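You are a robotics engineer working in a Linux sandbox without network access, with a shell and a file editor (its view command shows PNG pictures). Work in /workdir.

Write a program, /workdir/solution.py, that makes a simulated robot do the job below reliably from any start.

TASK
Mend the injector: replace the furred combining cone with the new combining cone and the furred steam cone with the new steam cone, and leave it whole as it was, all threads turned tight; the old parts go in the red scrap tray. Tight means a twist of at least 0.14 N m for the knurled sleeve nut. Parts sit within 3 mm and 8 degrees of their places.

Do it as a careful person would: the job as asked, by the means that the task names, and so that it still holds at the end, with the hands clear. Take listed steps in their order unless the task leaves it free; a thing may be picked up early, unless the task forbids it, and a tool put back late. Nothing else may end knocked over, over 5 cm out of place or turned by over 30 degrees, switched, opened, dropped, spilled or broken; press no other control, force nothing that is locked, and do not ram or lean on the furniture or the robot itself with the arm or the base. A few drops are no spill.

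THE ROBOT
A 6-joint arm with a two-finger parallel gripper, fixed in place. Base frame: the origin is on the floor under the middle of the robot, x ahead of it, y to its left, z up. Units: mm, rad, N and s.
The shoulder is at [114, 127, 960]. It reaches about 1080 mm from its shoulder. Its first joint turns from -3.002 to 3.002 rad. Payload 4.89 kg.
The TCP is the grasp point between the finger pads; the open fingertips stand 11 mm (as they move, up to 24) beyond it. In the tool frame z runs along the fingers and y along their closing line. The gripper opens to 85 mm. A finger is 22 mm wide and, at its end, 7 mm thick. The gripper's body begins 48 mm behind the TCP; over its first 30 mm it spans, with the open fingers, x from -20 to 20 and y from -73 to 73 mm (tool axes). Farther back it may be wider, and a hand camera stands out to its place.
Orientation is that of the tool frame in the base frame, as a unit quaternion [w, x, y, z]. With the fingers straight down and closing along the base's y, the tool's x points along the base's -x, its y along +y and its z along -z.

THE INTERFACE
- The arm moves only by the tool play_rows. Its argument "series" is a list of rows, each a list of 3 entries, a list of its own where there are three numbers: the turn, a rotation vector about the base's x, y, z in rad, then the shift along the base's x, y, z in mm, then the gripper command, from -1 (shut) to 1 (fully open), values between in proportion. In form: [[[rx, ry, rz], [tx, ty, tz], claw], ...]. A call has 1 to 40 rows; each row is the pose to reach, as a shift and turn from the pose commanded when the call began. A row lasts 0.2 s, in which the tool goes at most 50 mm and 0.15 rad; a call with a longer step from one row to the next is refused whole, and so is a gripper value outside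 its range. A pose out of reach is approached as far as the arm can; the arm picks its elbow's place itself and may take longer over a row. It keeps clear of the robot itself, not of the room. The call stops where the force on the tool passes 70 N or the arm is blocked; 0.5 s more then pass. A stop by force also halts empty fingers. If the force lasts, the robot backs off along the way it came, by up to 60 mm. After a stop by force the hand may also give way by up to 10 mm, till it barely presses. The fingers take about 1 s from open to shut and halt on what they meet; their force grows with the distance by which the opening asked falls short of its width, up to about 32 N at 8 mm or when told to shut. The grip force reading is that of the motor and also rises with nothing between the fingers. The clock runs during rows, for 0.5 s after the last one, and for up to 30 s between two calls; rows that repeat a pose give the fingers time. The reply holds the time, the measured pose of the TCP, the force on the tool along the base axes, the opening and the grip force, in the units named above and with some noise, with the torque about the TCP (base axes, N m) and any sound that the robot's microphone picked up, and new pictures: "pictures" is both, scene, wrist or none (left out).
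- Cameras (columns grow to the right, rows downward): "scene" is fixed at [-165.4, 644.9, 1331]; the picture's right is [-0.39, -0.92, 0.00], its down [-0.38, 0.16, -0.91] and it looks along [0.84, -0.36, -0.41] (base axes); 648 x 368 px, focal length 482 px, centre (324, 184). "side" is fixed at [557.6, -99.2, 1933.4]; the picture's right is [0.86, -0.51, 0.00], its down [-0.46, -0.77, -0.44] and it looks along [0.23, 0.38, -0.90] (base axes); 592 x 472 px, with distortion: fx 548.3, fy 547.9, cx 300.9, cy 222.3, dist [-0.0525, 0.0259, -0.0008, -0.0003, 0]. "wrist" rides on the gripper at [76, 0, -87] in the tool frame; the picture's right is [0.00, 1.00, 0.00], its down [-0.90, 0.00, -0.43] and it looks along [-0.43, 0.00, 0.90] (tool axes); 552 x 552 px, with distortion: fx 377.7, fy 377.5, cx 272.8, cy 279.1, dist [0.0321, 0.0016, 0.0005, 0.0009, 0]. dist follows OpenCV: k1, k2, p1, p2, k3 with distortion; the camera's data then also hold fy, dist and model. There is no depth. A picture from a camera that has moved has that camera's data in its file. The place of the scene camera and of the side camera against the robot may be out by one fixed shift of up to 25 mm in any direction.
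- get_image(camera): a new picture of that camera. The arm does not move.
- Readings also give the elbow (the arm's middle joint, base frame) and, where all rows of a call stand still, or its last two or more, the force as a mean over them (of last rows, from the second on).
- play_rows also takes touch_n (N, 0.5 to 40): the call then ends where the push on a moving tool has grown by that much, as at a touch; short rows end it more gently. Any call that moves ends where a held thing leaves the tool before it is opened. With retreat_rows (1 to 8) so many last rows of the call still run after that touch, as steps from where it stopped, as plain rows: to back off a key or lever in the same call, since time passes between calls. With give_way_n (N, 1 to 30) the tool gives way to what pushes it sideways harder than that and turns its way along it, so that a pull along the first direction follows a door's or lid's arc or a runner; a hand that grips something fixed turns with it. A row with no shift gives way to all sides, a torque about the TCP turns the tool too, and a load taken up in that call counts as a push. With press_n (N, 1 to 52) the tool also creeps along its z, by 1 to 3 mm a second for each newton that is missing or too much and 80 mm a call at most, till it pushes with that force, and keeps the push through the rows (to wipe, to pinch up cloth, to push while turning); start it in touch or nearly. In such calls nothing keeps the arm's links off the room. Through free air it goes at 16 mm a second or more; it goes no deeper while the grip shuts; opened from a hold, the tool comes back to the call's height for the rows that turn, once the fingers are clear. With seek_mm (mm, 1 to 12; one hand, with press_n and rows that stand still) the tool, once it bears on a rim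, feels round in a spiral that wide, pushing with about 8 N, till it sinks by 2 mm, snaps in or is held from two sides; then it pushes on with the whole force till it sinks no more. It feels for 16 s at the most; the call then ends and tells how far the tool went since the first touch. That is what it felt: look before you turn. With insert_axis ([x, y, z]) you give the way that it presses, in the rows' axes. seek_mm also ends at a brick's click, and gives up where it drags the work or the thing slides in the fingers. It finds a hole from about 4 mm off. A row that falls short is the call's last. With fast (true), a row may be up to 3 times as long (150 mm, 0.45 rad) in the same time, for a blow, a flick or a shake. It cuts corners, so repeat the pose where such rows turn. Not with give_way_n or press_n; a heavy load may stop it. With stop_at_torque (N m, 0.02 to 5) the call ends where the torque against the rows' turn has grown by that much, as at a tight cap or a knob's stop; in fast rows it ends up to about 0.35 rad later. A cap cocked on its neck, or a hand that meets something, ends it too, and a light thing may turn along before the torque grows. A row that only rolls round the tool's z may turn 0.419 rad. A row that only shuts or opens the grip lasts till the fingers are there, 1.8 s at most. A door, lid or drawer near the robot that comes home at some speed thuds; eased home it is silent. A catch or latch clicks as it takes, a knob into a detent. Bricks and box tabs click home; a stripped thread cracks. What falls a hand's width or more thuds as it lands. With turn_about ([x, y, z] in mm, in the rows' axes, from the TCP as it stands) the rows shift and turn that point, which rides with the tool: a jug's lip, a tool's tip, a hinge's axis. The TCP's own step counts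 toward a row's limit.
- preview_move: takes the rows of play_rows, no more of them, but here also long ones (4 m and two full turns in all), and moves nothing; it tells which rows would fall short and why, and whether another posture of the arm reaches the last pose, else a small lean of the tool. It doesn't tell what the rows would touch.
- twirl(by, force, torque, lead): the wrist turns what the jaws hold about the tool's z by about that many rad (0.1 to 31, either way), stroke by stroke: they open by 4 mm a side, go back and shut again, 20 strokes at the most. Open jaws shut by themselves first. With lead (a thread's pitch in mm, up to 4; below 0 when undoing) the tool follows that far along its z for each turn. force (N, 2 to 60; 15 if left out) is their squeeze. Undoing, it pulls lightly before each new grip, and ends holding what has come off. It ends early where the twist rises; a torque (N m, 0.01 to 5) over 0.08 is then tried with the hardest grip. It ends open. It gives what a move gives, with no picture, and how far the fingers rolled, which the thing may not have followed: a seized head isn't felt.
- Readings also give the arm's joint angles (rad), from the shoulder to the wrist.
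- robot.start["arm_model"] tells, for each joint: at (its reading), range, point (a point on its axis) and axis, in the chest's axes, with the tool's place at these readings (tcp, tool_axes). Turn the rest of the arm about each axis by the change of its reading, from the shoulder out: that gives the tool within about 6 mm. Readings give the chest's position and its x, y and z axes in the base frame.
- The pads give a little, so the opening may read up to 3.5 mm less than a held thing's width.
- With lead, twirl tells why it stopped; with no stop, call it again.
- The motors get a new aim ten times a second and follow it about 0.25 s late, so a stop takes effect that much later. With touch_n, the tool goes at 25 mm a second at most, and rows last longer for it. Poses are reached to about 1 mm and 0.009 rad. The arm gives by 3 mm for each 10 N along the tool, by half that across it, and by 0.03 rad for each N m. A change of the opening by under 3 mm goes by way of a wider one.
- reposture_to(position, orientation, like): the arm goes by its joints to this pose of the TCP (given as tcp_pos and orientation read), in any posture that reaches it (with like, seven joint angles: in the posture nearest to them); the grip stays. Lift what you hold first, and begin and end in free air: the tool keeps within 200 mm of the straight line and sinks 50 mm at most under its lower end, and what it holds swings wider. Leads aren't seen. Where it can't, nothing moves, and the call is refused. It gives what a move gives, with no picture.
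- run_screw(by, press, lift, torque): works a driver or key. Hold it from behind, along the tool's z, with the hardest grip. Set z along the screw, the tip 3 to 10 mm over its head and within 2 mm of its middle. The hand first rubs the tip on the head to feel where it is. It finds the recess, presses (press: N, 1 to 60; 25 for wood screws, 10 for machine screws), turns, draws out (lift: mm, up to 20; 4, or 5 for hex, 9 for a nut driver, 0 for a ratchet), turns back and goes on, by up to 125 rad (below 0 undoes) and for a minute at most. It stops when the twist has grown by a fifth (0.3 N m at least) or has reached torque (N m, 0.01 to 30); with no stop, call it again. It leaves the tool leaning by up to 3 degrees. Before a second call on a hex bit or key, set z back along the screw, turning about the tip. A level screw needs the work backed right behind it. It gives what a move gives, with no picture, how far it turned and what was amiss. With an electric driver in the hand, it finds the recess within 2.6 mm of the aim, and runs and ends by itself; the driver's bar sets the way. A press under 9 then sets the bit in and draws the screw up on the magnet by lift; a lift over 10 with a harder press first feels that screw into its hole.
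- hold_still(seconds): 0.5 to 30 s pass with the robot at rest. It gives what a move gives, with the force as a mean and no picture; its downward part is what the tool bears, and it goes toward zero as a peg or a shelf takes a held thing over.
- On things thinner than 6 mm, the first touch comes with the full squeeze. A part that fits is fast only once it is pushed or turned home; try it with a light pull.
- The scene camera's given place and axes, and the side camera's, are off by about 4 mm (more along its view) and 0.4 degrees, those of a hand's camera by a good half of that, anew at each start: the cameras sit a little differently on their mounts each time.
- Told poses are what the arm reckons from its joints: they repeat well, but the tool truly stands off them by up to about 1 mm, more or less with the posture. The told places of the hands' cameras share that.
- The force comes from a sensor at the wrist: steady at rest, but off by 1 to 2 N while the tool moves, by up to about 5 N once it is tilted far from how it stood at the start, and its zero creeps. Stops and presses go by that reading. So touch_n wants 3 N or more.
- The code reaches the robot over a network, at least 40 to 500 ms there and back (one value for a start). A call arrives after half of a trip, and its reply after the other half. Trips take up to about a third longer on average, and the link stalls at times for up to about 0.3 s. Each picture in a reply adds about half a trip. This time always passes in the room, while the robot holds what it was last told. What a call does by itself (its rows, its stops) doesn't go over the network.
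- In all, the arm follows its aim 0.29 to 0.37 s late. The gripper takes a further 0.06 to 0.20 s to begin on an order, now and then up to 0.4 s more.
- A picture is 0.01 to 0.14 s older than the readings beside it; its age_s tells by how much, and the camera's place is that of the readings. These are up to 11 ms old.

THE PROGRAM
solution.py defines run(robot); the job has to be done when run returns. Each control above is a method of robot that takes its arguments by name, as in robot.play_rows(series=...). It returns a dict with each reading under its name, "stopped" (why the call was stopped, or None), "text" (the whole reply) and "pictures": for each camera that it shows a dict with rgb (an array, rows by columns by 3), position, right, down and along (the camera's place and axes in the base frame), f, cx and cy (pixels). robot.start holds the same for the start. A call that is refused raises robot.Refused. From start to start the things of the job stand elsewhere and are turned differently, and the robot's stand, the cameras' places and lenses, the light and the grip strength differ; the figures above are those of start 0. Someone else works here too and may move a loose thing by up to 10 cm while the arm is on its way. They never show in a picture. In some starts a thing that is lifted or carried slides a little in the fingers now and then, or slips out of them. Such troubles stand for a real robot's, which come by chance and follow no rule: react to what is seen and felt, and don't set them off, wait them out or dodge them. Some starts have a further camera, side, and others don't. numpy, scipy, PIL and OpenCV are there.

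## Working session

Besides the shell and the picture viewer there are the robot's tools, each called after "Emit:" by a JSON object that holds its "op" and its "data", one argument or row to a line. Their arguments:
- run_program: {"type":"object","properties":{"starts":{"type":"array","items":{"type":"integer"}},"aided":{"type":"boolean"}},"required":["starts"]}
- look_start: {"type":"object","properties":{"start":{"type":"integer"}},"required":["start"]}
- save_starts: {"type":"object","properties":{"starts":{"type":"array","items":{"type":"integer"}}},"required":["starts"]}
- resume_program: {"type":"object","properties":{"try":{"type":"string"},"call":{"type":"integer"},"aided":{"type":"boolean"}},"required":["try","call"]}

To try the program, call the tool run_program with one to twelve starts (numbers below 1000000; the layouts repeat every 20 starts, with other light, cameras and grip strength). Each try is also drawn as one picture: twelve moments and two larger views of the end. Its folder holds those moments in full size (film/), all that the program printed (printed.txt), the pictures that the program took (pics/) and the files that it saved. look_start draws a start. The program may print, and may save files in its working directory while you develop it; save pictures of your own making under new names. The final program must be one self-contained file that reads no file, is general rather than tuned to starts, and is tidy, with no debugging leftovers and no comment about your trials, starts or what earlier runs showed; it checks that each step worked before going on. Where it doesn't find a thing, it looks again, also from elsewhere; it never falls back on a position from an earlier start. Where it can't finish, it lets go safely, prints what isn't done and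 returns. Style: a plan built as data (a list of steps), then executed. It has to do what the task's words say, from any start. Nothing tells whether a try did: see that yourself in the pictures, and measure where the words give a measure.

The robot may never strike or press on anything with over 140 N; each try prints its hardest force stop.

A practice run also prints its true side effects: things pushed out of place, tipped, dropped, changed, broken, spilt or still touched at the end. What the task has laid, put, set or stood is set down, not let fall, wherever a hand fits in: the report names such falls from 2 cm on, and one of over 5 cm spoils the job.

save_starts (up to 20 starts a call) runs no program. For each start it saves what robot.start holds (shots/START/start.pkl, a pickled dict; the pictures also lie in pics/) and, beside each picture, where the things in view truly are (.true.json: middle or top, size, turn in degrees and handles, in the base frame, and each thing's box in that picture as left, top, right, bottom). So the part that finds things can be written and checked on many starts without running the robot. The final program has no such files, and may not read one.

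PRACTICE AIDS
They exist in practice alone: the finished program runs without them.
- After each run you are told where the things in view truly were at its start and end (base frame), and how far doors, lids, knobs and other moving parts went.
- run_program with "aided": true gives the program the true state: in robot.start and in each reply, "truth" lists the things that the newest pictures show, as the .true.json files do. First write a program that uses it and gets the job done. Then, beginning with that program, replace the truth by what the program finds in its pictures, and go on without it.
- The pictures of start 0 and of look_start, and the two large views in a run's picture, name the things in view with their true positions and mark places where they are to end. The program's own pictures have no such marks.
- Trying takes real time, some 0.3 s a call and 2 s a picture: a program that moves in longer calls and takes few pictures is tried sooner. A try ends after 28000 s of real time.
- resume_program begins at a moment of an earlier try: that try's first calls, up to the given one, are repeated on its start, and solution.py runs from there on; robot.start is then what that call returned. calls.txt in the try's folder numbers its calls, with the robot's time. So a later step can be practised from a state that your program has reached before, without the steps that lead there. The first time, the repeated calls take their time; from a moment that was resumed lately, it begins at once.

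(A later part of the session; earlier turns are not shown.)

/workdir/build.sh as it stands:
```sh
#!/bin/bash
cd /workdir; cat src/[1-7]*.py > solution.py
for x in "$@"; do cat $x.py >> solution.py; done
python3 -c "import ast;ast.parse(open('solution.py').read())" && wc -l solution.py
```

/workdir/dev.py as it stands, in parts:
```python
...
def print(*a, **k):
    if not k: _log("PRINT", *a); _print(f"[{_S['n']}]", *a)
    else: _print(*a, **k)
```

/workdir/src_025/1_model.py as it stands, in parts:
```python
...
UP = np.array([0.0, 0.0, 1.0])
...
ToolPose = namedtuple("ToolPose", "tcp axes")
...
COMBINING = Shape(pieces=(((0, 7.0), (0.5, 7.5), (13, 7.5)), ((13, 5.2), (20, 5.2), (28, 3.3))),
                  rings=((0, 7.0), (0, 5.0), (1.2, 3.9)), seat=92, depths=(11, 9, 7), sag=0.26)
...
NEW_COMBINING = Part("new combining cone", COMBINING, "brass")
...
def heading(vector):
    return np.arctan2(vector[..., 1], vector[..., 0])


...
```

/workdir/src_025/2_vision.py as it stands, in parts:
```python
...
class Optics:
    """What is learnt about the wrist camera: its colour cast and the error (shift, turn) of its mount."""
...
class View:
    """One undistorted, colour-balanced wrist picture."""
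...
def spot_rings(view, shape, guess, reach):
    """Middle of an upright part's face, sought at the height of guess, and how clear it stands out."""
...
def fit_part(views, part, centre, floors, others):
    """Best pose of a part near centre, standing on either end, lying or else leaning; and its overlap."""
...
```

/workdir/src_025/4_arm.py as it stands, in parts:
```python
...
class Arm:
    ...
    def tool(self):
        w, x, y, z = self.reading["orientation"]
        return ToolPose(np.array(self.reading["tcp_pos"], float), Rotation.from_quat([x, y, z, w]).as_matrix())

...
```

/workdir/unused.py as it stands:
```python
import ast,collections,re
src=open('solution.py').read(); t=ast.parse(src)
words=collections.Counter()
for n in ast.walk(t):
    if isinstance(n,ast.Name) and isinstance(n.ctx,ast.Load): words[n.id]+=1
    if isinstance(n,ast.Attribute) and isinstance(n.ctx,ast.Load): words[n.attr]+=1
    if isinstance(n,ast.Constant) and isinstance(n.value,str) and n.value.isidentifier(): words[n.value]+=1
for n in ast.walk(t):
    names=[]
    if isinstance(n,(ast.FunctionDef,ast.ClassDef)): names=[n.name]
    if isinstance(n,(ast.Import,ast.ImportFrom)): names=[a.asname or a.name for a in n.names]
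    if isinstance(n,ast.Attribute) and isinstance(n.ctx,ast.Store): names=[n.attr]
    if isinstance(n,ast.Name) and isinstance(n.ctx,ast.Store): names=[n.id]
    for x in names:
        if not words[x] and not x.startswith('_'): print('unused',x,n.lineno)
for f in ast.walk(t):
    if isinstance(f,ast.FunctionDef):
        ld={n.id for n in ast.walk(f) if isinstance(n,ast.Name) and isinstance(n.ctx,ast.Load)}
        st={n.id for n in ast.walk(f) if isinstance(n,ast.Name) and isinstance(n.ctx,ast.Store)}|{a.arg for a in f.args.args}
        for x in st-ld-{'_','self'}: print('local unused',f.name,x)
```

```bash
cd /workdir && ./lg 026_start37 150 200 qt "new steam" | cut -c1-210
```

```text
152 t385 play27 T4 <[689.1 484.7 976.2] yaw-30 tilt0> roll1.01 w0.0 T0.0 STOP row 19: touch
153 t387 play6 {'press_n': 8} <[689.1 484.7 976.1] yaw-30 tilt0> roll1.01 w0.0 T0.0
155 t390 play9 T4 <[688.8 484.3 976.5] yaw-30 tilt0> roll1.01 w0.0 T0.0 STOP row 6: touche
 . feel_top (102, 8) -> 952.265
##### fit the new steam cone
== bring_onto_injector (new steam cone, 0.900, 7)
== sight_injector ()
159 t400 play1 PIC <[689.4 484.7 1004.2] yaw35 tilt0> roll-0.13 w45.2 T-0.01 [new steam [785, 535, 866] t90]
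== inspect (new steam cone, [760.78 440.59 866.19])
161 t404 play1 PIC <[811.8 412.5 941.2] yaw30 tilt0> roll-0.18 w45.2 T-0.01 [new steam [785, 535, 866] t90]
163 t410 play1 PIC <[810.4 411.3 941. ] yaw-90 tilt0> roll1.92 w45.2 T-0.02 [new steam [785, 535, 866] t90]
165 t417 play1 PIC <[774.4 389.6 945.6] yaw30 tilt32> roll-0.19 w45.2 T0.05 [new steam [785, 535, 866] t90]
 . fit_part v161 new steam cone -> (([816.78 429.59 866.19], [0. 1. 0.]), 0.000)
PRINT fit the new steam cone: the new steam cone was not found
== regroup ()
== survey ([688.9 484.69 860.19], 860.192)
 . bench 860.192047149097 {'scrap tray': ([562.3, 601.7], 148), 'injector base': ([690.1, 483.4], 113), 'cone board': ([817.9, 363.2], 135)} [[783.0, 533.0, 884.0], [540.0, 791.0, 888.0], [574.0, 479.0, 902.0],
179 t453 play39 T4 <[689.7 484.3 976.3] yaw30 tilt0> roll-0.04 w0.0 T0.0 STOP row 33: touch
 . feel_top (137) -> 952.065
== bring_onto_injector (new steam cone, 0.900, 7)
== sight_injector ()
183 t460 play1 PIC <[689.1 484.6 1004.5] yaw35 tilt0> roll-0.13 w45.6 T0.0 [new steam [785, 535, 866] t90]
 . fit_part v169 new steam cone -> (([773.97 531.12 866.19], [0.98 0.2 0. ]), 0.638)
 . fit_part v169 new steam cone -> (([531.72 796.71 866.19], [0.87 -0.5 0. ]), 0.483)
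== inspect (new steam cone, [782.75 533.31 866.19])
185 t465 play1 PIC <[763.7 601.7 959.4] yaw60 tilt17> roll-0.50 w45.6 T0.03 [new steam [785, 535, 866] t90]
187 t469 play1 PIC <[819.5 496.2 946.4] yaw60 tilt32> roll-0.64 w45.6 T0.04 [new steam [785, 535, 866] t90]
189 t476 play1 PIC <[769.2 583.5 945.3] yaw0 tilt32> roll0.55 w45.6 T0.05 [new steam [785, 535, 866] t90]
 . fit_part v185 new steam cone -> (([775.81 535.46 866.19], [1. 0.1 0. ]), 0.791)
== pick (new steam cone, ([775.81 535.46 866.19], [1. 0.1 0. ]), 0.900)
 . grasp (shape22, ([775.81 535.46 866.19], [1. 0.1 0. ]), 0.900, None) -> <[783.2 536.2 887.7] yaw-174 tilt11>
 . room [3.99] Hold([-11.54 0. 19.62],78.5deg,w12.0)
 . last_look (new steam cone, ([775.81 535.46 866.19], [1. 0.1 0. ])) -> ([775.81 535.46 866.19], [1. 0.1 0. ])
193 t491 play14 T4 <[783.1 535.6 891.5] yaw-174 tilt11> roll-2.74 w20.3 T0.02
194 t493 play4 T4 <[783.2 536.3 887.9] yaw-174 tilt11> roll-2.74 w20.3 T0.01
 . placement (([790.11 495.38 860.19], [702.11 599.38 860.19], [686.11 375.38 860.19], [622.11 431.38 860.19], [766.11 527.38 860.19], [462.11 671.38 860.19], [710.11 343.38 860.19])) -> <[459.6 673.9 887.9] ya
== set_down (<[459.6 673.9 887.9] yaw-225 tilt11>, False)
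 . carry rows 14 top 990.0
198 t505 play13 T4 <[460. 674. 901.5] yaw-225 tilt11> roll-1.43 w12.0 T0.01
199 t509 play16 T4 <[459.9 673.4 888.2] yaw-225 tilt12> roll-1.43 w12.0 T0.0 STOP row 14: touch
```

```bash
cd /workdir && ./build.sh && cp solution.py final_b.py && md5sum solution.py && python3 unused.py; awk 'length>120' solution.py | wc -l
```

```text
1604 solution.py
2c8cf6a5ad5f6995ca725ea8474b7208  solution.py
unused run 1597
local unused footprints count
0
```

Emit:
{"op": "run_program", "data": {
  "starts": [54,55,56,57,58,59,60,61,62,63,64,65]
}}

```text
start 54: the program ran to its end; ended at 781 s after 275 calls; force stops 0; side effects: none; picture: runs/027_start54/film.png
truly, at the start (base frame, mm): injector body middle [566.0, 558.0, 899.0], turned -50.0 degrees; new combining cone middle [754.0, 380.0, 867.0], turned -115.0 degrees; new steam cone middle [633.0, 509.0, 871.0], turned 64.0 degrees; knurled sleeve nut middle [566.0, 558.0, 951.0], turned -50.0 degrees; red scrap tray top [458.0, 667.0, 864.0], turned 131.0 degrees
truly, at the end (base frame, mm): injector body middle [566.0, 558.0, 899.0], turned -50.0 degrees; new combining cone middle [565.0, 558.0, 938.0], turned -108.0 degrees; new steam cone middle [566.0, 558.0, 956.0], turned 79.0 degrees; knurled sleeve nut middle [566.0, 558.0, 951.0], turned 5.0 degrees; furred combining cone middle [475.0, 676.0, 878.0], turned -37.0 degrees; furred steam cone middle [466.0, 637.0, 875.0], turned -36.0 degrees; red scrap tray top [458.0, 667.0, 864.0], turned 131.0 degrees; cone board middle [674.0, 424.0, 873.0], turned -34.0 degrees; red scrap tray middle [458.0, 667.0, 874.0], turned -49.0 degrees
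truly, parts that move: whistle valve lever turns from 0 (shut) to 12 (open) degrees: -0 at the start, -0 to -0 on the way, -0 at the end; cross slide handwheel turns from 0 (shut) to 360 (open) degrees: 0 at the start, 0 to 0 on the way, 0 at the end; large carriage handwheel turns from 0 (shut) to 360 (open) degrees: -0 at the start, -0 to -0 on the way, -0 at the end; feed lever turns from 0 (shut) to 50 (open) degrees: 0 at the start, 0 to 0 on the way, 0 at the end; tool post lever turns from 0 (shut) to 90 (open) degrees: 0 at the start, 0 to 0 on the way, 0 at the end; top slide slides from -8 (shut) to 30 (open) mm: -0 at the start, -0 to -0 on the way, -0 at the end; small top slide handwheel turns from 0 (shut) to 360 (open) degrees: -0 at the start, -0 to -0 on the way, -0 at the end; cross slide slides from -20 (shut) to 12 (open) mm: 0 at the start, 0 to 0 on the way, 0 at the end
The injector is mended.

start 55: the program ran to its end; ended at 627 s after 242 calls; force stops 0; side effects: none; picture: runs/027_start55/film.png
truly, at the start (base frame, mm): injector body middle [719.0, 514.0, 899.0], turned -32.0 degrees; new combining cone middle [768.0, 251.0, 884.0], turned -95.0 degrees; new steam cone middle [765.0, 396.0, 871.0], turned 60.0 degrees; knurled sleeve nut middle [719.0, 514.0, 951.0], turned -32.0 degrees; red scrap tray top [518.0, 523.0, 864.0], turned 124.0 degrees; red scrap tray middle [518.0, 523.0, 874.0], turned -56.0 degrees
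truly, at the end (base frame, mm): injector body middle [719.0, 514.0, 899.0], turned -32.0 degrees; new steam cone middle [718.0, 514.0, 956.0], turned 29.0 degrees; knurled sleeve nut middle [719.0, 514.0, 951.0], turned 138.0 degrees; furred combining cone middle [502.0, 550.0, 878.0], turned 44.0 degrees; furred steam cone middle [533.0, 503.0, 875.0], turned 53.0 degrees; red scrap tray top [518.0, 523.0, 864.0], turned 124.0 degrees; red scrap tray middle [518.0, 523.0, 874.0], turned -56.0 degrees; cone board middle [727.0, 297.0, 873.0], turned -37.0 degrees; cross slide handwheel middle [835.0, 625.0, 998.0], turned to 0.0 degrees (shut 0.0, open 360.0)
truly, parts that move: whistle valve lever turns from 0 (shut) to 12 (open) degrees: -0 at the start, -0 to -0 on the way, -0 at the end; direction switch turns from -45 (shut) to 45 (open) degrees: 45 at the start, 45 to 45 on the way, 45 at the end; speed dial turns from -120 (shut) to 120 (open) degrees: 40 at the start, 40 to 40 on the way, 40 at the end; red stop button slides from 0 (shut) to 5 (open) mm: -0 at the start, -0 to -0 on the way, -0 at the end; cross slide handwheel turns from 0 (shut) to 360 (open) degrees: 0 at the start, 0 to 0 on the way, 0 at the end; green start button slides from 0 (shut) to 5 (open) mm: -0 at the start, -0 to -0 on the way, -0 at the end; tool post lever turns from 0 (shut) to 90 (open) degrees: 0 at the start, 0 to 0 on the way, 0 at the end; large carriage handwheel turns from 0 (shut) to 360 (open) degrees: -0 at the start, -0 to -0 on the way, -0 at the end
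The injector is mended.

start 56: the program ran to its end; ended at 945 s after 426 calls; force stops 0; side effects: none; picture: runs/027_start56/film.png
truly, at the start (base frame, mm): injector body middle [543.0, 492.0, 899.0], turned -23.0 degrees; new combining cone middle [608.0, 388.0, 874.0], turned 158.0 degrees; new steam cone middle [754.0, 357.0, 881.0], turned -132.0 degrees; knurled sleeve nut middle [543.0, 492.0, 951.0], turned -23.0 degrees; red scrap tray top [414.0, 655.0, 864.0], turned 137.0 degrees; cone board middle [682.0, 380.0, 873.0], turned -52.0 degrees
truly, at the end (base frame, mm): injector body middle [542.0, 491.0, 899.0], turned -24.0 degrees; new combining cone middle [542.0, 491.0, 938.0], turned 172.0 degrees; new steam cone middle [542.0, 491.0, 956.0], turned -97.0 degrees; knurled sleeve nut middle [542.0, 491.0, 951.0], turned 108.0 degrees; furred combining cone middle [427.0, 666.0, 878.0], turned -10.0 degrees; furred steam cone middle [446.0, 648.0, 875.0], turned -9.0 degrees; red scrap tray top [414.0, 655.0, 864.0], turned 137.0 degrees; cone board middle [682.0, 380.0, 873.0], turned -52.0 degrees; red scrap tray middle [414.0, 655.0, 874.0], turned -43.0 degrees
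truly, parts that move: whistle valve lever turns from 0 (shut) to 12 (open) degrees: -0 at the start, -0 to -0 on the way, -0 at the end; cross slide handwheel turns from 0 (shut) to 360 (open) degrees: 0 at the start, 0 to 0 on the way, 0 at the end; large carriage handwheel turns from 0 (shut) to 360 (open) degrees: -0 at the start, -0 to -0 on the way, -0 at the end; feed lever turns from 0 (shut) to 50 (open) degrees: 0 at the start, 0 to 0 on the way, 0 at the end; tool post lever turns from 0 (shut) to 90 (open) degrees: 0 at the start, 0 to 0 on the way, 0 at the end; top slide slides from -8 (shut) to 30 (open) mm: -0 at the start, -0 to -0 on the way, -0 at the end; small top slide handwheel turns from 0 (shut) to 360 (open) degrees: -0 at the start, -0 to -0 on the way, -0 at the end; tailstock clamp lever turns from 0 (shut) to 60 (open) degrees: 0 at the start, 0 to 0 on the way, 0 at the end
fit the new steam cone: the new steam cone slipped out of the fingers
screw the sleeve nut on tight: the sleeve nut slipped out of the fingers
screw the sleeve nut on tight: the fingers did not close on the sleeve nut
screw the sleeve nut on tight: the sleeve nut slipped out of the fingers
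The injector is mended.

start 57: the program ran to its end; ended at 743 s after 295 calls; force stops 0; side effects: none; picture: runs/027_start57/film.png
truly, at the start (base frame, mm): injector body middle [689.0, 484.0, 899.0], turned -67.0 degrees; new combining cone middle [793.0, 240.0, 874.0], turned 147.0 degrees; new steam cone middle [759.0, 441.0, 866.0], turned 38.0 degrees; knurled sleeve nut middle [689.0, 484.0, 951.0], turned -67.0 degrees; red scrap tray top [561.0, 602.0, 864.0], turned 148.0 degrees
truly, at the end (base frame, mm): injector body middle [689.0, 484.0, 899.0], turned -67.0 degrees; new combining cone middle [689.0, 484.0, 938.0], turned 174.0 degrees; new steam cone middle [689.0, 484.0, 956.0], turned -84.0 degrees; knurled sleeve nut middle [689.0, 484.0, 951.0], turned 2.0 degrees; furred combining cone middle [538.0, 618.0, 878.0], turned -81.0 degrees; furred steam cone middle [585.0, 586.0, 875.0], turned -112.0 degrees; red scrap tray top [561.0, 602.0, 864.0], turned 148.0 degrees; red scrap tray middle [561.0, 602.0, 874.0], turned -32.0 degrees; cone board middle [817.0, 363.0, 873.0], turned -46.0 degrees
truly, parts that move: whistle valve lever turns from 0 (shut) to 12 (open) degrees: -0 at the start, -0 to -0 on the way, -0 at the end; cross slide handwheel turns from 0 (shut) to 360 (open) degrees: 0 at the start, 0 to 0 on the way, 0 at the end; large carriage handwheel turns from 0 (shut) to 360 (open) degrees: -0 at the start, -0 to -0 on the way, -0 at the end; feed lever turns from 0 (shut) to 50 (open) degrees: 0 at the start, 0 to 0 on the way, 0 at the end; tool post lever turns from 0 (shut) to 90 (open) degrees: 0 at the start, 0 to 0 on the way, 0 at the end; top slide slides from -8 (shut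) to 30 (open) mm: -0 at the start, -0 to -0 on the way, -0 at the end; small top slide handwheel turns from 0 (shut) to 360 (open) degrees: -0 at the start, -0 to -0 on the way, -0 at the end; cross slide slides from -20 (shut) to 12 (open) mm: 0 at the start, 0 to 0 on the way, 0 at the end
screw the sleeve nut on tight: the sleeve nut slipped out of the fingers
The injector is mended.

start 58: the program ran to its end; ended at 561 s after 243 calls; force stops 0; side effects: none; picture: runs/027_start58/film.png
truly, at the start (base frame, mm): injector body middle [564.0, 668.0, 899.0], turned -83.0 degrees; new combining cone middle [678.0, 426.0, 884.0], turned 135.0 degrees; new steam cone middle [694.0, 524.0, 871.0], turned 68.0 degrees; knurled sleeve nut middle [564.0, 668.0, 951.0], turned -83.0 degrees; red scrap tray top [373.0, 781.0, 864.0], turned 101.0 degrees
truly, at the end (base frame, mm): injector body middle [564.0, 668.0, 899.0], turned -83.0 degrees; new combining cone middle [564.0, 668.0, 938.0], turned 150.0 degrees; new steam cone middle [564.0, 669.0, 956.0], turned 68.0 degrees; knurled sleeve nut middle [564.0, 668.0, 951.0], turned 50.0 degrees; furred combining cone middle [368.0, 809.0, 878.0], turned -52.0 degrees; furred steam cone middle [379.0, 754.0, 875.0], turned -37.0 degrees; red scrap tray top [373.0, 781.0, 864.0], turned 101.0 degrees; cone board middle [635.0, 474.0, 873.0], turned -50.0 degrees; red scrap tray middle [373.0, 781.0, 874.0], turned -79.0 degrees
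truly, parts that move: cross slide handwheel turns from 0 (shut) to 360 (open) degrees: 0 at the start, 0 to 0 on the way, 0 at the end; whistle valve lever turns from 0 (shut) to 12 (open) degrees: -0 at the start, -0 to -0 on the way, -0 at the end; tool post lever turns from 0 (shut) to 90 (open) degrees: 0 at the start, 0 to 0 on the way, 0 at the end; large carriage handwheel turns from 0 (shut) to 360 (open) degrees: -0 at the start, -0 to -0 on the way, -0 at the end; feed lever turns from 0 (shut) to 50 (open) degrees: 0 at the start, 0 to 0 on the way, 0 at the end; top slide slides from -8 (shut) to 30 (open) mm: -0 at the start, -0 to -0 on the way, -0 at the end; small top slide handwheel turns from 0 (shut) to 360 (open) degrees: -0 at the start, -0 to -0 on the way, -0 at the end; cross slide slides from -20 (shut) to 12 (open) mm: 0 at the start, 0 to 0 on the way, 0 at the end
The injector is mended.

start 59: the program ran to its end; ended at 652 s after 289 calls; force stops 0; side effects: none; picture: runs/027_start59/film.png
truly, at the start (base frame, mm): injector body middle [595.0, 599.0, 899.0], turned -34.0 degrees; new combining cone middle [586.0, 432.0, 874.0], turned -162.0 degrees; new steam cone middle [654.0, 437.0, 881.0], turned 131.0 degrees; knurled sleeve nut middle [595.0, 599.0, 951.0], turned -34.0 degrees; red scrap tray top [433.0, 713.0, 864.0], turned 117.0 degrees; cone board middle [688.0, 435.0, 873.0], turned -48.0 degrees
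truly, at the end (base frame, mm): injector body middle [595.0, 599.0, 899.0], turned -34.0 degrees; new combining cone middle [595.0, 599.0, 938.0], turned -139.0 degrees; new steam cone middle [595.0, 598.0, 956.0], turned 102.0 degrees; knurled sleeve nut middle [595.0, 599.0, 951.0], turned 59.0 degrees; furred combining cone middle [421.0, 738.0, 878.0], turned 11.0 degrees; furred steam cone middle [446.0, 688.0, 875.0], turned 26.0 degrees; red scrap tray top [433.0, 713.0, 864.0], turned 117.0 degrees; cone board middle [688.0, 435.0, 873.0], turned -48.0 degrees; red scrap tray middle [433.0, 713.0, 874.0], turned -63.0 degrees
truly, parts that move: whistle valve lever turns from 0 (shut) to 12 (open) degrees: -0 at the start, -0 to -0 on the way, -0 at the end; cross slide handwheel turns from 0 (shut) to 360 (open) degrees: 0 at the start, 0 to 0 on the way, 0 at the end; tool post lever turns from 0 (shut) to 90 (open) degrees: 0 at the start, 0 to 0 on the way, 0 at the end; large carriage handwheel turns from 0 (shut) to 360 (open) degrees: -0 at the start, -0 to -0 on the way, -0 at the end; feed lever turns from 0 (shut) to 50 (open) degrees: 0 at the start, 0 to 0 on the way, 0 at the end; top slide slides from -8 (shut) to 30 (open) mm: -0 at the start, -0 to -0 on the way, -0 at the end; small top slide handwheel turns from 0 (shut) to 360 (open) degrees: -0 at the start, -0 to -0 on the way, -0 at the end; cross slide slides from -20 (shut) to 12 (open) mm: 0 at the start, 0 to 0 on the way, 0 at the end
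fit the new combining cone: the fingers did not close on the new combining cone
The injector is mended.

start 60: the program ran to its end; ended at 585 s after 250 calls; force stops 0; side effects: none; picture: runs/027_start60/film.png
truly, at the start (base frame, mm): injector body middle [649.0, 509.0, 899.0], turned -5.0 degrees; new combining cone middle [688.0, 314.0, 874.0], turned 82.0 degrees; new steam cone middle [748.0, 408.0, 881.0], turned -176.0 degrees; knurled sleeve nut middle [649.0, 509.0, 951.0], turned -5.0 degrees; red scrap tray top [528.0, 674.0, 864.0], turned 166.0 degrees
truly, at the end (base frame, mm): injector body middle [649.0, 509.0, 899.0], turned -5.0 degrees; new combining cone middle [649.0, 508.0, 938.0], turned 97.0 degrees; new steam cone middle [649.0, 508.0, 956.0], turned 109.0 degrees; knurled sleeve nut middle [649.0, 509.0, 951.0], turned 138.0 degrees; furred combining cone middle [502.0, 682.0, 878.0], turned -4.0 degrees; furred steam cone middle [557.0, 668.0, 875.0], turned -50.0 degrees; red scrap tray top [528.0, 674.0, 864.0], turned 166.0 degrees; cone board middle [778.0, 350.0, 873.0], turned -50.0 degrees; red scrap tray middle [528.0, 674.0, 874.0], turned -14.0 degrees
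truly, parts that move: whistle valve lever turns from 0 (shut) to 12 (open) degrees: -0 at the start, -0 to -0 on the way, -0 at the end; cross slide handwheel turns from 0 (shut) to 360 (open) degrees: 0 at the start, 0 to 0 on the way, 0 at the end; tool post lever turns from 0 (shut) to 90 (open) degrees: 0 at the start, 0 to 0 on the way, 0 at the end; large carriage handwheel turns from 0 (shut) to 360 (open) degrees: -0 at the start, -0 to -0 on the way, -0 at the end; feed lever turns from 0 (shut) to 50 (open) degrees: 0 at the start, 0 to 0 on the way, 0 at the end; top slide slides from -8 (shut) to 30 (open) mm: -0 at the start, -0 to -0 on the way, -0 at the end; small top slide handwheel turns from 0 (shut) to 360 (open) degrees: -0 at the start, -0 to -0 on the way, -0 at the end; cross slide slides from -20 (shut) to 12 (open) mm: 0 at the start, 0 to 0 on the way, 0 at the end
The injector is mended.

start 61: the program ran to its end; ended at 656 s after 243 calls; force stops 0; side effects: none; picture: runs/027_start61/film.png
truly, at the start (base frame, mm): injector body middle [674.0, 557.0, 899.0], turned -41.0 degrees; new combining cone middle [580.0, 506.0, 874.0], turned -52.0 degrees; new steam cone middle [712.0, 615.0, 871.0], turned 24.0 degrees; knurled sleeve nut middle [674.0, 557.0, 951.0], turned -41.0 degrees; red scrap tray top [558.0, 716.0, 864.0], turned 126.0 degrees
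truly, at the end (base frame, mm): injector body middle [674.0, 556.0, 899.0], turned -41.0 degrees; new combining cone middle [674.0, 557.0, 938.0], turned -52.0 degrees; new steam cone middle [674.0, 557.0, 956.0], turned 25.0 degrees; knurled sleeve nut middle [674.0, 556.0, 951.0], turned 69.0 degrees; furred combining cone middle [530.0, 732.0, 878.0], turned -41.0 degrees; furred steam cone middle [575.0, 695.0, 875.0], turned 19.0 degrees; red scrap tray top [558.0, 716.0, 864.0], turned 126.0 degrees; red scrap tray middle [558.0, 716.0, 874.0], turned -54.0 degrees; cone board middle [824.0, 438.0, 873.0], turned -74.0 degrees
truly, parts that move: whistle valve lever turns from 0 (shut) to 12 (open) degrees: -0 at the start, -0 to -0 on the way, -0 at the end; cross slide handwheel turns from 0 (shut) to 360 (open) degrees: 0 at the start, 0 to 0 on the way, 0 at the end; large carriage handwheel turns from 0 (shut) to 360 (open) degrees: -0 at the start, -0 to -0 on the way, -0 at the end; feed lever turns from 0 (shut) to 50 (open) degrees: 0 at the start, 0 to 0 on the way, 0 at the end; tool post lever turns from 0 (shut) to 90 (open) degrees: 0 at the start, 0 to 0 on the way, 0 at the end; top slide slides from -8 (shut) to 30 (open) mm: -0 at the start, -0 to -0 on the way, -0 at the end; direction switch turns from -45 (shut) to 45 (open) degrees: 45 at the start, 45 to 45 on the way, 45 at the end; cross slide slides from -20 (shut) to 12 (open) mm: 0 at the start, 0 to 0 on the way, 0 at the end
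The injector is mended.

start 62: the program ran to its end; ended at 766 s after 276 calls; force stops 0; side effects: none; picture: runs/027_start62/film.png
truly, at the start (base frame, mm): injector body middle [658.0, 585.0, 899.0], turned -82.0 degrees; new combining cone middle [747.0, 309.0, 874.0], turned -2.0 degrees; new steam cone middle [774.0, 390.0, 871.0], turned 95.0 degrees; knurled sleeve nut middle [658.0, 585.0, 951.0], turned -82.0 degrees; red scrap tray top [489.0, 691.0, 864.0], turned 130.0 degrees
truly, at the end (base frame, mm): injector body middle [658.0, 585.0, 899.0], turned -82.0 degrees; new combining cone middle [658.0, 585.0, 938.0], turned -65.0 degrees; new steam cone middle [658.0, 585.0, 956.0], turned 126.0 degrees; knurled sleeve nut middle [658.0, 585.0, 951.0], turned 74.0 degrees; furred combining cone middle [468.0, 712.0, 878.0], turned -7.0 degrees; furred steam cone middle [508.0, 670.0, 875.0], turned -82.0 degrees; red scrap tray top [489.0, 691.0, 864.0], turned 130.0 degrees; cone board middle [696.0, 390.0, 873.0], turned -43.0 degrees; red scrap tray middle [489.0, 691.0, 874.0], turned -50.0 degrees
truly, parts that move: whistle valve lever turns from 0 (shut) to 12 (open) degrees: -0 at the start, -0 to -0 on the way, -0 at the end; cross slide handwheel turns from 0 (shut) to 360 (open) degrees: 0 at the start, 0 to 0 on the way, 0 at the end; tool post lever turns from 0 (shut) to 90 (open) degrees: 0 at the start, 0 to 0 on the way, 0 at the end; large carriage handwheel turns from 0 (shut) to 360 (open) degrees: -0 at the start, -0 to -0 on the way, -0 at the end; feed lever turns from 0 (shut) to 50 (open) degrees: 0 at the start, 0 to 0 on the way, 0 at the end; top slide slides from -8 (shut) to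 30 (open) mm: -0 at the start, -0 to -0 on the way, -0 at the end; small top slide handwheel turns from 0 (shut) to 360 (open) degrees: -0 at the start, -0 to -0 on the way, -0 at the end; cross slide slides from -20 (shut) to 12 (open) mm: 0 at the start, 0 to 0 on the way, 0 at the end
find the new combining cone: the new combining cone was not found
The injector is mended.

start 63: the program ran to its end; ended at 694 s after 266 calls; force stops 0; side effects: none; picture: runs/027_start63/film.png
truly, at the start (base frame, mm): injector body middle [599.0, 666.0, 899.0], turned -36.0 degrees; new combining cone middle [612.0, 418.0, 884.0], turned -161.0 degrees; new steam cone middle [477.0, 455.0, 871.0], turned -18.0 degrees; knurled sleeve nut middle [599.0, 666.0, 951.0], turned -36.0 degrees; red scrap tray top [479.0, 599.0, 864.0], turned 142.0 degrees
truly, at the end (base frame, mm): injector body middle [599.0, 666.0, 899.0], turned -36.0 degrees; new combining cone middle [600.0, 666.0, 938.0], turned -144.0 degrees; new steam cone middle [600.0, 666.0, 956.0], turned -22.0 degrees; knurled sleeve nut middle [599.0, 666.0, 951.0], turned 95.0 degrees; furred combining cone middle [457.0, 617.0, 878.0], turned -51.0 degrees; furred steam cone middle [501.0, 583.0, 875.0], turned -95.0 degrees; red scrap tray top [479.0, 599.0, 864.0], turned 142.0 degrees; red scrap tray middle [479.0, 599.0, 874.0], turned -38.0 degrees; cone board middle [691.0, 399.0, 873.0], turned -40.0 degrees; cross slide handwheel middle [764.0, 696.0, 998.0], turned to 0.0 degrees (shut 0.0, open 360.0); union nut middle [431.0, 827.0, 888.0], turned -33.0 degrees; whistle valve lever middle [417.0, 836.0, 893.0], turned to -0.0 degrees (shut 0.0, open 12.0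); whistle valve middle [431.0, 827.0, 875.0], turned -33.0 degrees
truly, parts that move: whistle valve lever turns from 0 (shut) to 12 (open) degrees: -0 at the start, -0 to -0 on the way, -0 at the end; speed dial turns from -120 (shut) to 120 (open) degrees: 40 at the start, 40 to 40 on the way, 40 at the end; direction switch turns from -45 (shut) to 45 (open) degrees: 45 at the start, 45 to 45 on the way, 45 at the end; cross slide handwheel turns from 0 (shut) to 360 (open) degrees: 0 at the start, 0 to 0 on the way, 0 at the end; tool post lever turns from 0 (shut) to 90 (open) degrees: 0 at the start, 0 to 0 on the way, 0 at the end; red stop button slides from 0 (shut) to 5 (open) mm: -0 at the start, -0 to -0 on the way, -0 at the end; top slide slides from -8 (shut) to 30 (open) mm: -0 at the start, -0 to -0 on the way, -0 at the end; large carriage handwheel turns from 0 (shut) to 360 (open) degrees: -0 at the start, -0 to -0 on the way, -0 at the end
screw the sleeve nut on tight: the sleeve nut was not found
The injector is mended.

start 64: the program ran to its end; ended at 644 s after 266 calls; force stops 0; side effects: none; picture: runs/027_start64/film.png
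truly, at the start (base frame, mm): injector body middle [652.0, 513.0, 899.0], turned -36.0 degrees; new combining cone middle [773.0, 369.0, 884.0], turned 12.0 degrees; new steam cone middle [841.0, 329.0, 866.0], turned -145.0 degrees; knurled sleeve nut middle [652.0, 513.0, 951.0], turned -36.0 degrees; red scrap tray top [536.0, 645.0, 864.0], turned 126.0 degrees
truly, at the end (base frame, mm): injector body middle [652.0, 513.0, 899.0], turned -36.0 degrees; new combining cone middle [651.0, 513.0, 938.0], turned 28.0 degrees; new steam cone middle [651.0, 513.0, 956.0], turned -33.0 degrees; knurled sleeve nut middle [652.0, 513.0, 951.0], turned 63.0 degrees; furred combining cone middle [521.0, 668.0, 878.0], turned 25.0 degrees; furred steam cone middle [554.0, 623.0, 875.0], turned 10.0 degrees; red scrap tray top [536.0, 645.0, 864.0], turned 126.0 degrees; cone board middle [737.0, 367.0, 873.0], turned -42.0 degrees; red scrap tray middle [536.0, 645.0, 874.0], turned -54.0 degrees
truly, parts that move: whistle valve lever turns from 0 (shut) to 12 (open) degrees: -0 at the start, -0 to -0 on the way, -0 at the end; cross slide handwheel turns from 0 (shut) to 360 (open) degrees: 0 at the start, 0 to 0 on the way, 0 at the end; large carriage handwheel turns from 0 (shut) to 360 (open) degrees: -0 at the start, -0 to -0 on the way, -0 at the end; feed lever turns from 0 (shut) to 50 (open) degrees: 0 at the start, 0 to 0 on the way, 0 at the end; tool post lever turns from 0 (shut) to 90 (open) degrees: 0 at the start, 0 to 0 on the way, 0 at the end; top slide slides from -8 (shut) to 30 (open) mm: -0 at the start, -0 to -0 on the way, -0 at the end; small top slide handwheel turns from 0 (shut) to 360 (open) degrees: -0 at the start, -0 to -0 on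 the way, -0 at the end; cross slide slides from -20 (shut) to 12 (open) mm: 0 at the start, 0 to 0 on the way, 0 at the end
The injector is mended.

start 65: the program ran to its end; ended at 643 s after 244 calls; force stops 0; side effects: none; picture: runs/027_start65/film.png
truly, at the start (base frame, mm): injector body middle [588.0, 581.0, 899.0], turned -4.0 degrees; new combining cone middle [480.0, 558.0, 874.0], turned 43.0 degrees; new steam cone middle [711.0, 371.0, 881.0], turned -129.0 degrees; knurled sleeve nut middle [588.0, 581.0, 951.0], turned -4.0 degrees; red scrap tray top [437.0, 738.0, 864.0], turned 116.0 degrees; cone board middle [664.0, 424.0, 873.0], turned -46.0 degrees
truly, at the end (base frame, mm): injector body middle [588.0, 581.0, 899.0], turned -4.0 degrees; new combining cone middle [588.0, 581.0, 938.0], turned -77.0 degrees; new steam cone middle [588.0, 581.0, 956.0], turned -98.0 degrees; knurled sleeve nut middle [588.0, 581.0, 951.0], turned 128.0 degrees; furred combining cone middle [424.0, 766.0, 878.0], turned 57.0 degrees; furred steam cone middle [449.0, 716.0, 875.0], turned 56.0 degrees; red scrap tray top [437.0, 738.0, 864.0], turned 116.0 degrees; cone board middle [664.0, 424.0, 873.0], turned -46.0 degrees; red scrap tray middle [437.0, 738.0, 874.0], turned -64.0 degrees
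truly, parts that move: whistle valve lever turns from 0 (shut) to 12 (open) degrees: -0 at the start, -0 to -0 on the way, -0 at the end; cross slide handwheel turns from 0 (shut) to 360 (open) degrees: 0 at the start, 0 to 0 on the way, 0 at the end; large carriage handwheel turns from 0 (shut) to 360 (open) degrees: -0 at the start, -0 to -0 on the way, -0 at the end; feed lever turns from 0 (shut) to 50 (open) degrees: 0 at the start, 0 to 0 on the way, 0 at the end; tool post lever turns from 0 (shut) to 90 (open) degrees: 0 at the start, 0 to 0 on the way, 0 at the end; top slide slides from -8 (shut) to 30 (open) mm: -0 at the start, -0 to -0 on the way, -0 at the end; small top slide handwheel turns from 0 (shut) to 360 (open) degrees: -0 at the start, -0 to -0 on the way, -0 at the end; cross slide slides from -20 (shut) to 12 (open) mm: 0 at the start, 0 to 0 on the way, 0 at the end
The injector is mended.
```

View /workdir/runs/027_start56/film.png

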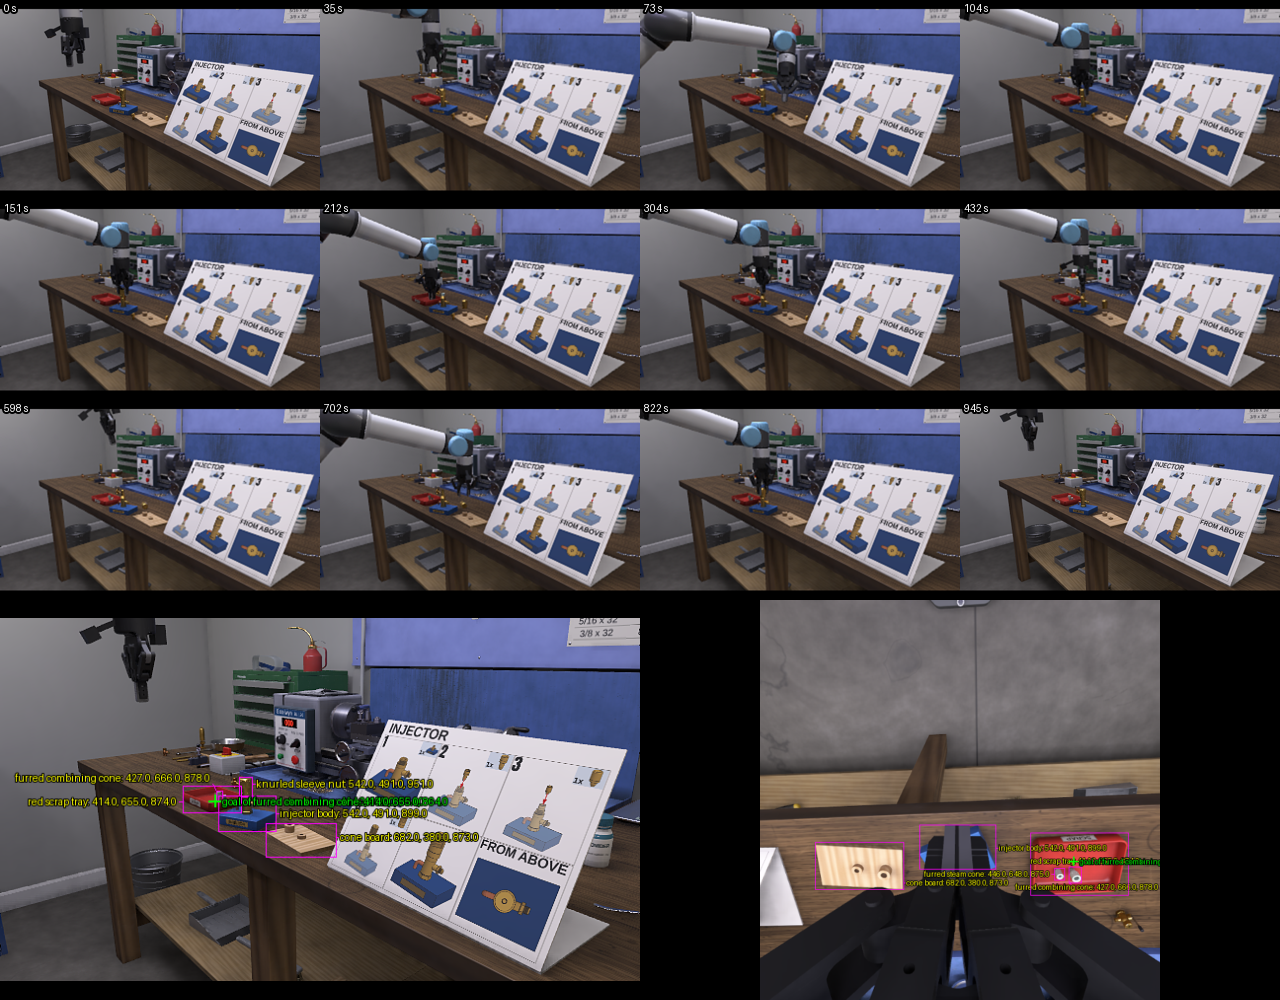

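```bash
cd /workdir; ls runs/027_start59/pics | grep wrist.png | tr '\n' ' ' | sed 's/_wrist.png//g'; echo; ls runs/027_start56/pics | grep wrist.png | tr '\n' ' ' | sed 's/_wrist.png//g'
```

```text
000 003 006 008 011 014 016 019 021 025 028 030 033 036 038 046 049 051 054 057 060 064 120 127 135 138 145 153 157 159 161 163 167 176 178 180 182 184 192 194 196 198 214 216 218 243 245 247 249 253 275 277 280 282 285 
000 003 006 008 011 013 016 018 021 025 027 030 033 036 038 046 049 052 054 058 061 065 121 128 136 139 146 154 158 160 162 164 168 191 193 196 199 204 216 218 220 222 224 231 233 235 237 241 263 265 268 270 273 284 286 288 290 292 299 301 303 305 320 322 325 334 336 338 341 343 349 351 353 356 368 370 372 374 377 383 385 387 389 404 406 409 424 426 428 430 
```

```bash
cd /workdir && cat > mont.py <<'EOF'
import sys,cv2,numpy as np
run=sys.argv[1]; ims=[]
for n in sys.argv[2:]:
    im=cv2.resize(cv2.imread(f'runs/{run}/pics/{int(n):03d}_wrist.png'),(400,400)); cv2.putText(im,n,(5,20),0,0.7,(0,255,255),2); ims.append(im)
while len(ims)%4: ims.append(np.zeros_like(ims[0]))
cv2.imwrite('viz/m.png',np.vstack([np.hstack(ims[i:i+4]) for i in range(0,len(ims),4)]))
EOF
python3 mont.py 027_start59 157 159 161 163 167 192 194 198
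```

```text
(no output)
```

View /workdir/viz/m.png

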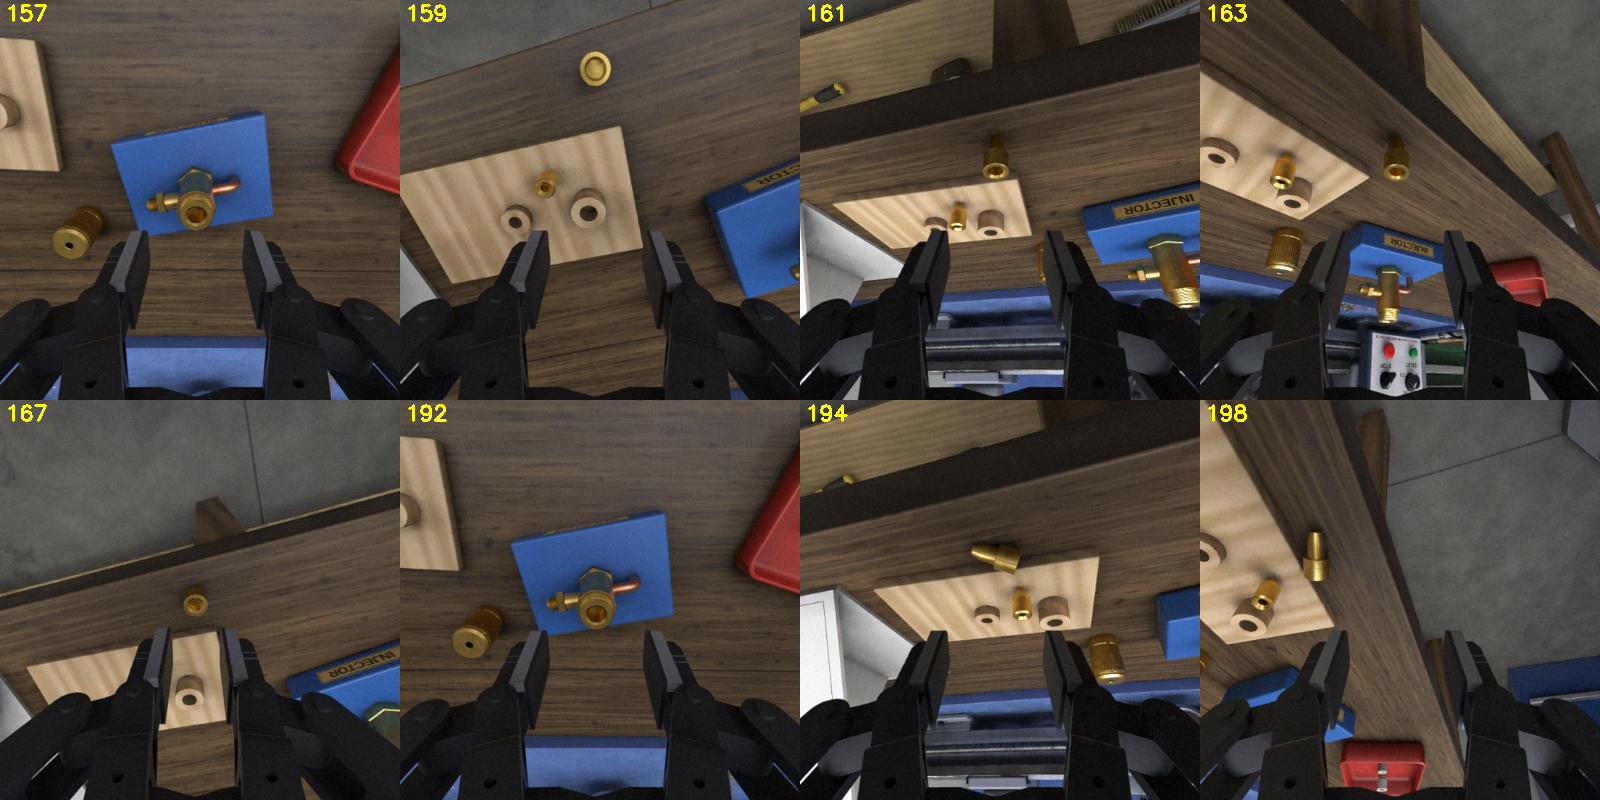

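```bash
cd /workdir && cat > t61.py <<'EOF'
import json,cv2,numpy as np,glob,pickle,sys
exec(open('final_b.py').read())
np.set_printoptions(precision=2,suppress=True)
def load(f):
    j=json.load(open(f+'.json'))
    return {**j,'rgb':cv2.imread(f+'.png')[...,::-1].copy()}
st=pickle.load(open(glob.glob('shots/*/start.pkl')[0],'rb'))
w,x,y,z=st['orientation']; A=Rotation.from_quat([x,y,z,w]).as_matrix(); pw=st['pictures']['wrist']
C=A.T@np.column_stack([pw['right'],pw['down'],pw['along']]); e=(np.array(pw['position'])-st['tcp_pos'])@A
def view(run,n,opening,optics=None):
    R=f'runs/{run}/pics/'
    optics=optics or Optics(load(R+'000_wrist'))
    pic=load(R+f'{n:03d}_wrist'); ax=np.column_stack([pic['right'],pic['down'],pic['along']])@C.T
    return View(pic,ToolPose(np.array(pic['position'])-ax@e,ax),opening,optics)
if __name__=='__main__':
    run='027_start59'
    for n in (159,161,163,167):
        v=view(run,n,45 if n<167 else 23)
        s,c=spot_rings(v,COMBINING,np.array([586,432,888.]),6)
        print(n,v.tool.tcp,'tilt',np.degrees(np.arccos(-v.tool.axes[2,2])).round(),'yaw',np.degrees(heading(v.tool.axes[:,1])-np.pi/2).round(),s,c, (s-(v.tool.tcp-UP*52))@v.tool.axes)
    vs=[view(run,n,45) for n in (194,196,198)]
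    print(fit_part(vs,NEW_COMBINING,np.array([600,420,867.]),np.array([860.]),[]))
EOF
python3 t61.py; grep -n "" runs/027_start59/calls.txt | sed -n 140,160p; grep -l . runs/0*_start19/log.txt runs/0*_start39/log.txt
```

```text
159 [652.33 470.5  948.95] tilt nan yaw 30.0 [586.85 431.5  888.  ] 0.40135884 [76.24 -1.26  8.68]
161 [574.82 426.44 953.63] tilt 31.0 yaw 30.0 [586.81 431.43 888.  ] 0.2612365 [-3.9  -1.58 18.35]
163 [586.43 418.16 953.21] tilt 32.0 yaw -270.0 [587.3  431.77 888.  ] 0.2656227 [-4.61 -0.89 18.4 ]
167 [586.02 432.82 954.18] tilt nan yaw 30.0 [586.26 430.3  888.  ] 0.1835464 [ 1.1  -2.26 14.18]
(Pose(at=array([594. , 470.5, 888. ]), axis=array([ 0.,  0., -1.])), 0.0)
140:140 281.5 s play_rows
141:141 282.8 s play_rows
142:142 285.3 s play_rows
143:143 286.2 s play_rows
144:144 288.0 s play_rows
145:145 288.9 s play_rows
146:146 290.6 s play_rows
147:147 291.5 s play_rows
148:148 293.3 s play_rows
149:149 294.2 s play_rows
150:150 295.9 s play_rows
151:151 296.8 s play_rows
152:152 300.4 s play_rows
153:153 309.1 s play_rows
154:154 311.4 s play_rows
155:155 313.1 s play_rows
156:156 314.2 s play_rows
157:157 315.1 s play_rows
158:158 318.6 s play_rows
159:159 319.4 s play_rows
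160:160 322.1 s play_rows
runs/017_start19/log.txt
runs/020_start39/log.txt/workdir/t61.py:20: RuntimeWarning: invalid value encountered in arccos
  print(n,v.tool.tcp,'tilt',np.degrees(np.arccos(-v.tool.axes[2,2])).round(),'yaw',np.degrees(heading(v.tool.axes[:,1])-np.pi/2).round(),s,c, (s-(v.tool.tcp-UP*52))@v.tool.axes)
```

```bash
cd /workdir && awk '{printf "%s:%s%s ", $1,$2, ($4=="hold_still"?"H":"")}' runs/027_start59/calls.txt | cut -d' ' -f118-156; cat runs/027_start59/pics/167_wrist.json | head -c 600; ls runs/027_start59/film; ./lg 020_start39 100 150 qt "new comb" | grep -A12 "pick (new comb" | cut -c1-200
```

```text
118:240.4 119:243.7 120:244.9H 121:245.9 122:248.2 123:249.1 124:250.6 125:253.6 126:254.4 127:257.1 128:258.0 129:260.1 130:261.0 131:264.4 132:265.4 133:267.1 134:270.5 135:271.4 136:274.9 137:276.4 138:277.6 139:279.2 140:281.5 141:282.8 142:285.3 143:286.2 144:288.0 145:288.9 146:290.6 147:291.5 148:293.3 149:294.2 150:295.9 151:296.8 152:300.4 153:309.1 154:311.4 155:313.1 156:314.2
{"position": [520.6, 394.9, 1040.9], "right": [-0.5021, 0.8649, -0.0024], "down": [0.7796, 0.4537, 0.4318], "along": [0.3745, 0.2149, -0.902], "f": 377.7, "cx": 272.8, "cy": 279.1, "fy": 377.5, "dist": [0.0321, 0.0016, 0.0005, 0.0009, 0], "model": "radial", "age_s": 0.025}00_0s.png
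01_21s.png
02_60s.png
03_87s.png
04_115s.png
05_145s.png
06_215s.png
07_267s.png
08_331s.png
09_414s.png
10_582s.png
11_652s.png
```

```bash
cd /workdir && cat > solution.py <<'EOF'
def run(robot):
    S=[0,0,0]
    def show(r,t):
        print(t,r["t"],r["tcp_pos"],r["gripper_width"],r["ft_force"],[(x["centre"],x.get("tilt")) for x in r.get("truth",[]) if x["name"]=="new combining cone"])
    show(robot.start,"start")
    c=23/42.5-1
    show(robot.play_rows(series=[[S,S,c]],pictures="wrist"),"look")
    show(robot.play_rows(series=[[S,S,-1]],pictures="wrist"),"shut")
    show(robot.play_rows(series=[[S,S,-1]]*3,pictures="wrist"),"after")
EOF
```

```text
(no output)
```

Emit:
{"op": "resume_program", "data": {
  "try": "027_start59",
  "call": 137,
  "aided": true
}}

```text
start 59: the program ran to its end; ended at 280 s after 3 calls; force stops 0; side effects: none; picture: runs/028_start59/film.png
truly, at the start (base frame, mm): injector body middle [595.0, 599.0, 899.0], turned -34.0 degrees; new combining cone middle [586.0, 432.0, 874.0], turned -162.0 degrees; new steam cone middle [654.0, 437.0, 881.0], turned 131.0 degrees; knurled sleeve nut middle [595.0, 599.0, 951.0], turned -34.0 degrees; red scrap tray top [433.0, 713.0, 864.0], turned 117.0 degrees; cone board middle [688.0, 435.0, 873.0], turned -48.0 degrees
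truly, at the end (base frame, mm): injector body middle [595.0, 599.0, 899.0], turned -34.0 degrees; new combining cone middle [637.0, 407.0, 867.0], turned -79.0 degrees; new steam cone middle [654.0, 437.0, 881.0], turned 131.0 degrees; knurled sleeve nut middle [697.0, 563.0, 881.0], turned -3.0 degrees; red scrap tray top [433.0, 713.0, 864.0], turned 117.0 degrees; cone board middle [688.0, 435.0, 873.0], turned -48.0 degrees; red scrap tray middle [433.0, 713.0, 874.0], turned -63.0 degrees; cross slide handwheel middle [764.0, 766.0, 998.0], turned to 0.0 degrees (shut 0.0, open 360.0); injector leaflet middle [944.0, 250.0, 993.0], turned -44.0 degrees; feed lever middle [842.0, 741.0, 930.0], turned to 0.0 degrees (shut 0.0, open 50.0); large carriage handwheel middle [777.0, 802.0, 918.0], turned to -0.0 degrees (shut 0.0, open 360.0)
truly, parts that move: whistle valve lever turns from 0 (shut) to 12 (open) degrees: -0 at the start, -0 to -0 on the way, -0 at the end; cross slide handwheel turns from 0 (shut) to 360 (open) degrees: 0 at the start, 0 to 0 on the way, 0 at the end; tool post lever turns from 0 (shut) to 90 (open) degrees: 0 at the start, 0 to 0 on the way, 0 at the end; large carriage handwheel turns from 0 (shut) to 360 (open) degrees: -0 at the start, -0 to -0 on the way, -0 at the end; feed lever turns from 0 (shut) to 50 (open) degrees: 0 at the start, 0 to 0 on the way, 0 at the end; top slide slides from -8 (shut) to 30 (open) mm: -0 at the start, -0 to -0 on the way, -0 at the end; small top slide handwheel turns from 0 (shut) to 360 (open) degrees: -0 at the start, -0 to -0 on the way, -0 at the end; cross slide slides from -20 (shut) to 12 (open) mm: 0 at the start, 0 to 0 on the way, 0 at the end
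start 276.4 [586.5, 431.7, 901.4] 22.8 [0.1, 0.1, 0.9] [([637.0, 407.0, 867.0], 75)]
look 277.2 [586.4, 431.7, 901.5] 22.8 [0.2, -0.3, 0.8] [([637.0, 407.0, 867.0], 75)]
shut 278.6 [586.5, 431.6, 901.5] 0.0 [0.2, 0.1, 0.2] [([637.0, 407.0, 867.0], 75)]
after 279.9 [586.5, 431.6, 901.5] 0.0 [0.2, 0.2, 0.3] [([637.0, 407.0, 867.0], 75)]
```

```bash
cd /workdir && cat > solution.py <<'EOF'
def run(robot):
    S=[0,0,0]
    def show(r,t):
        print(t,r["t"],r["tcp_pos"],r["gripper_width"],r["ft_force"],[(x["centre"],x.get("tilt")) for x in r.get("truth",[]) if x["name"]=="new combining cone"])
    show(robot.start,"start")
    c=23/42.5-1
    show(robot.play_rows(series=[[S,S,c]],pictures="wrist"),"look")
    for k in range(6):
        show(robot.play_rows(series=[[S,[0,0,-4],c],[S,[0,0,-8],c]],pictures="wrist"),"down")
EOF
```

```text
(no output)
```

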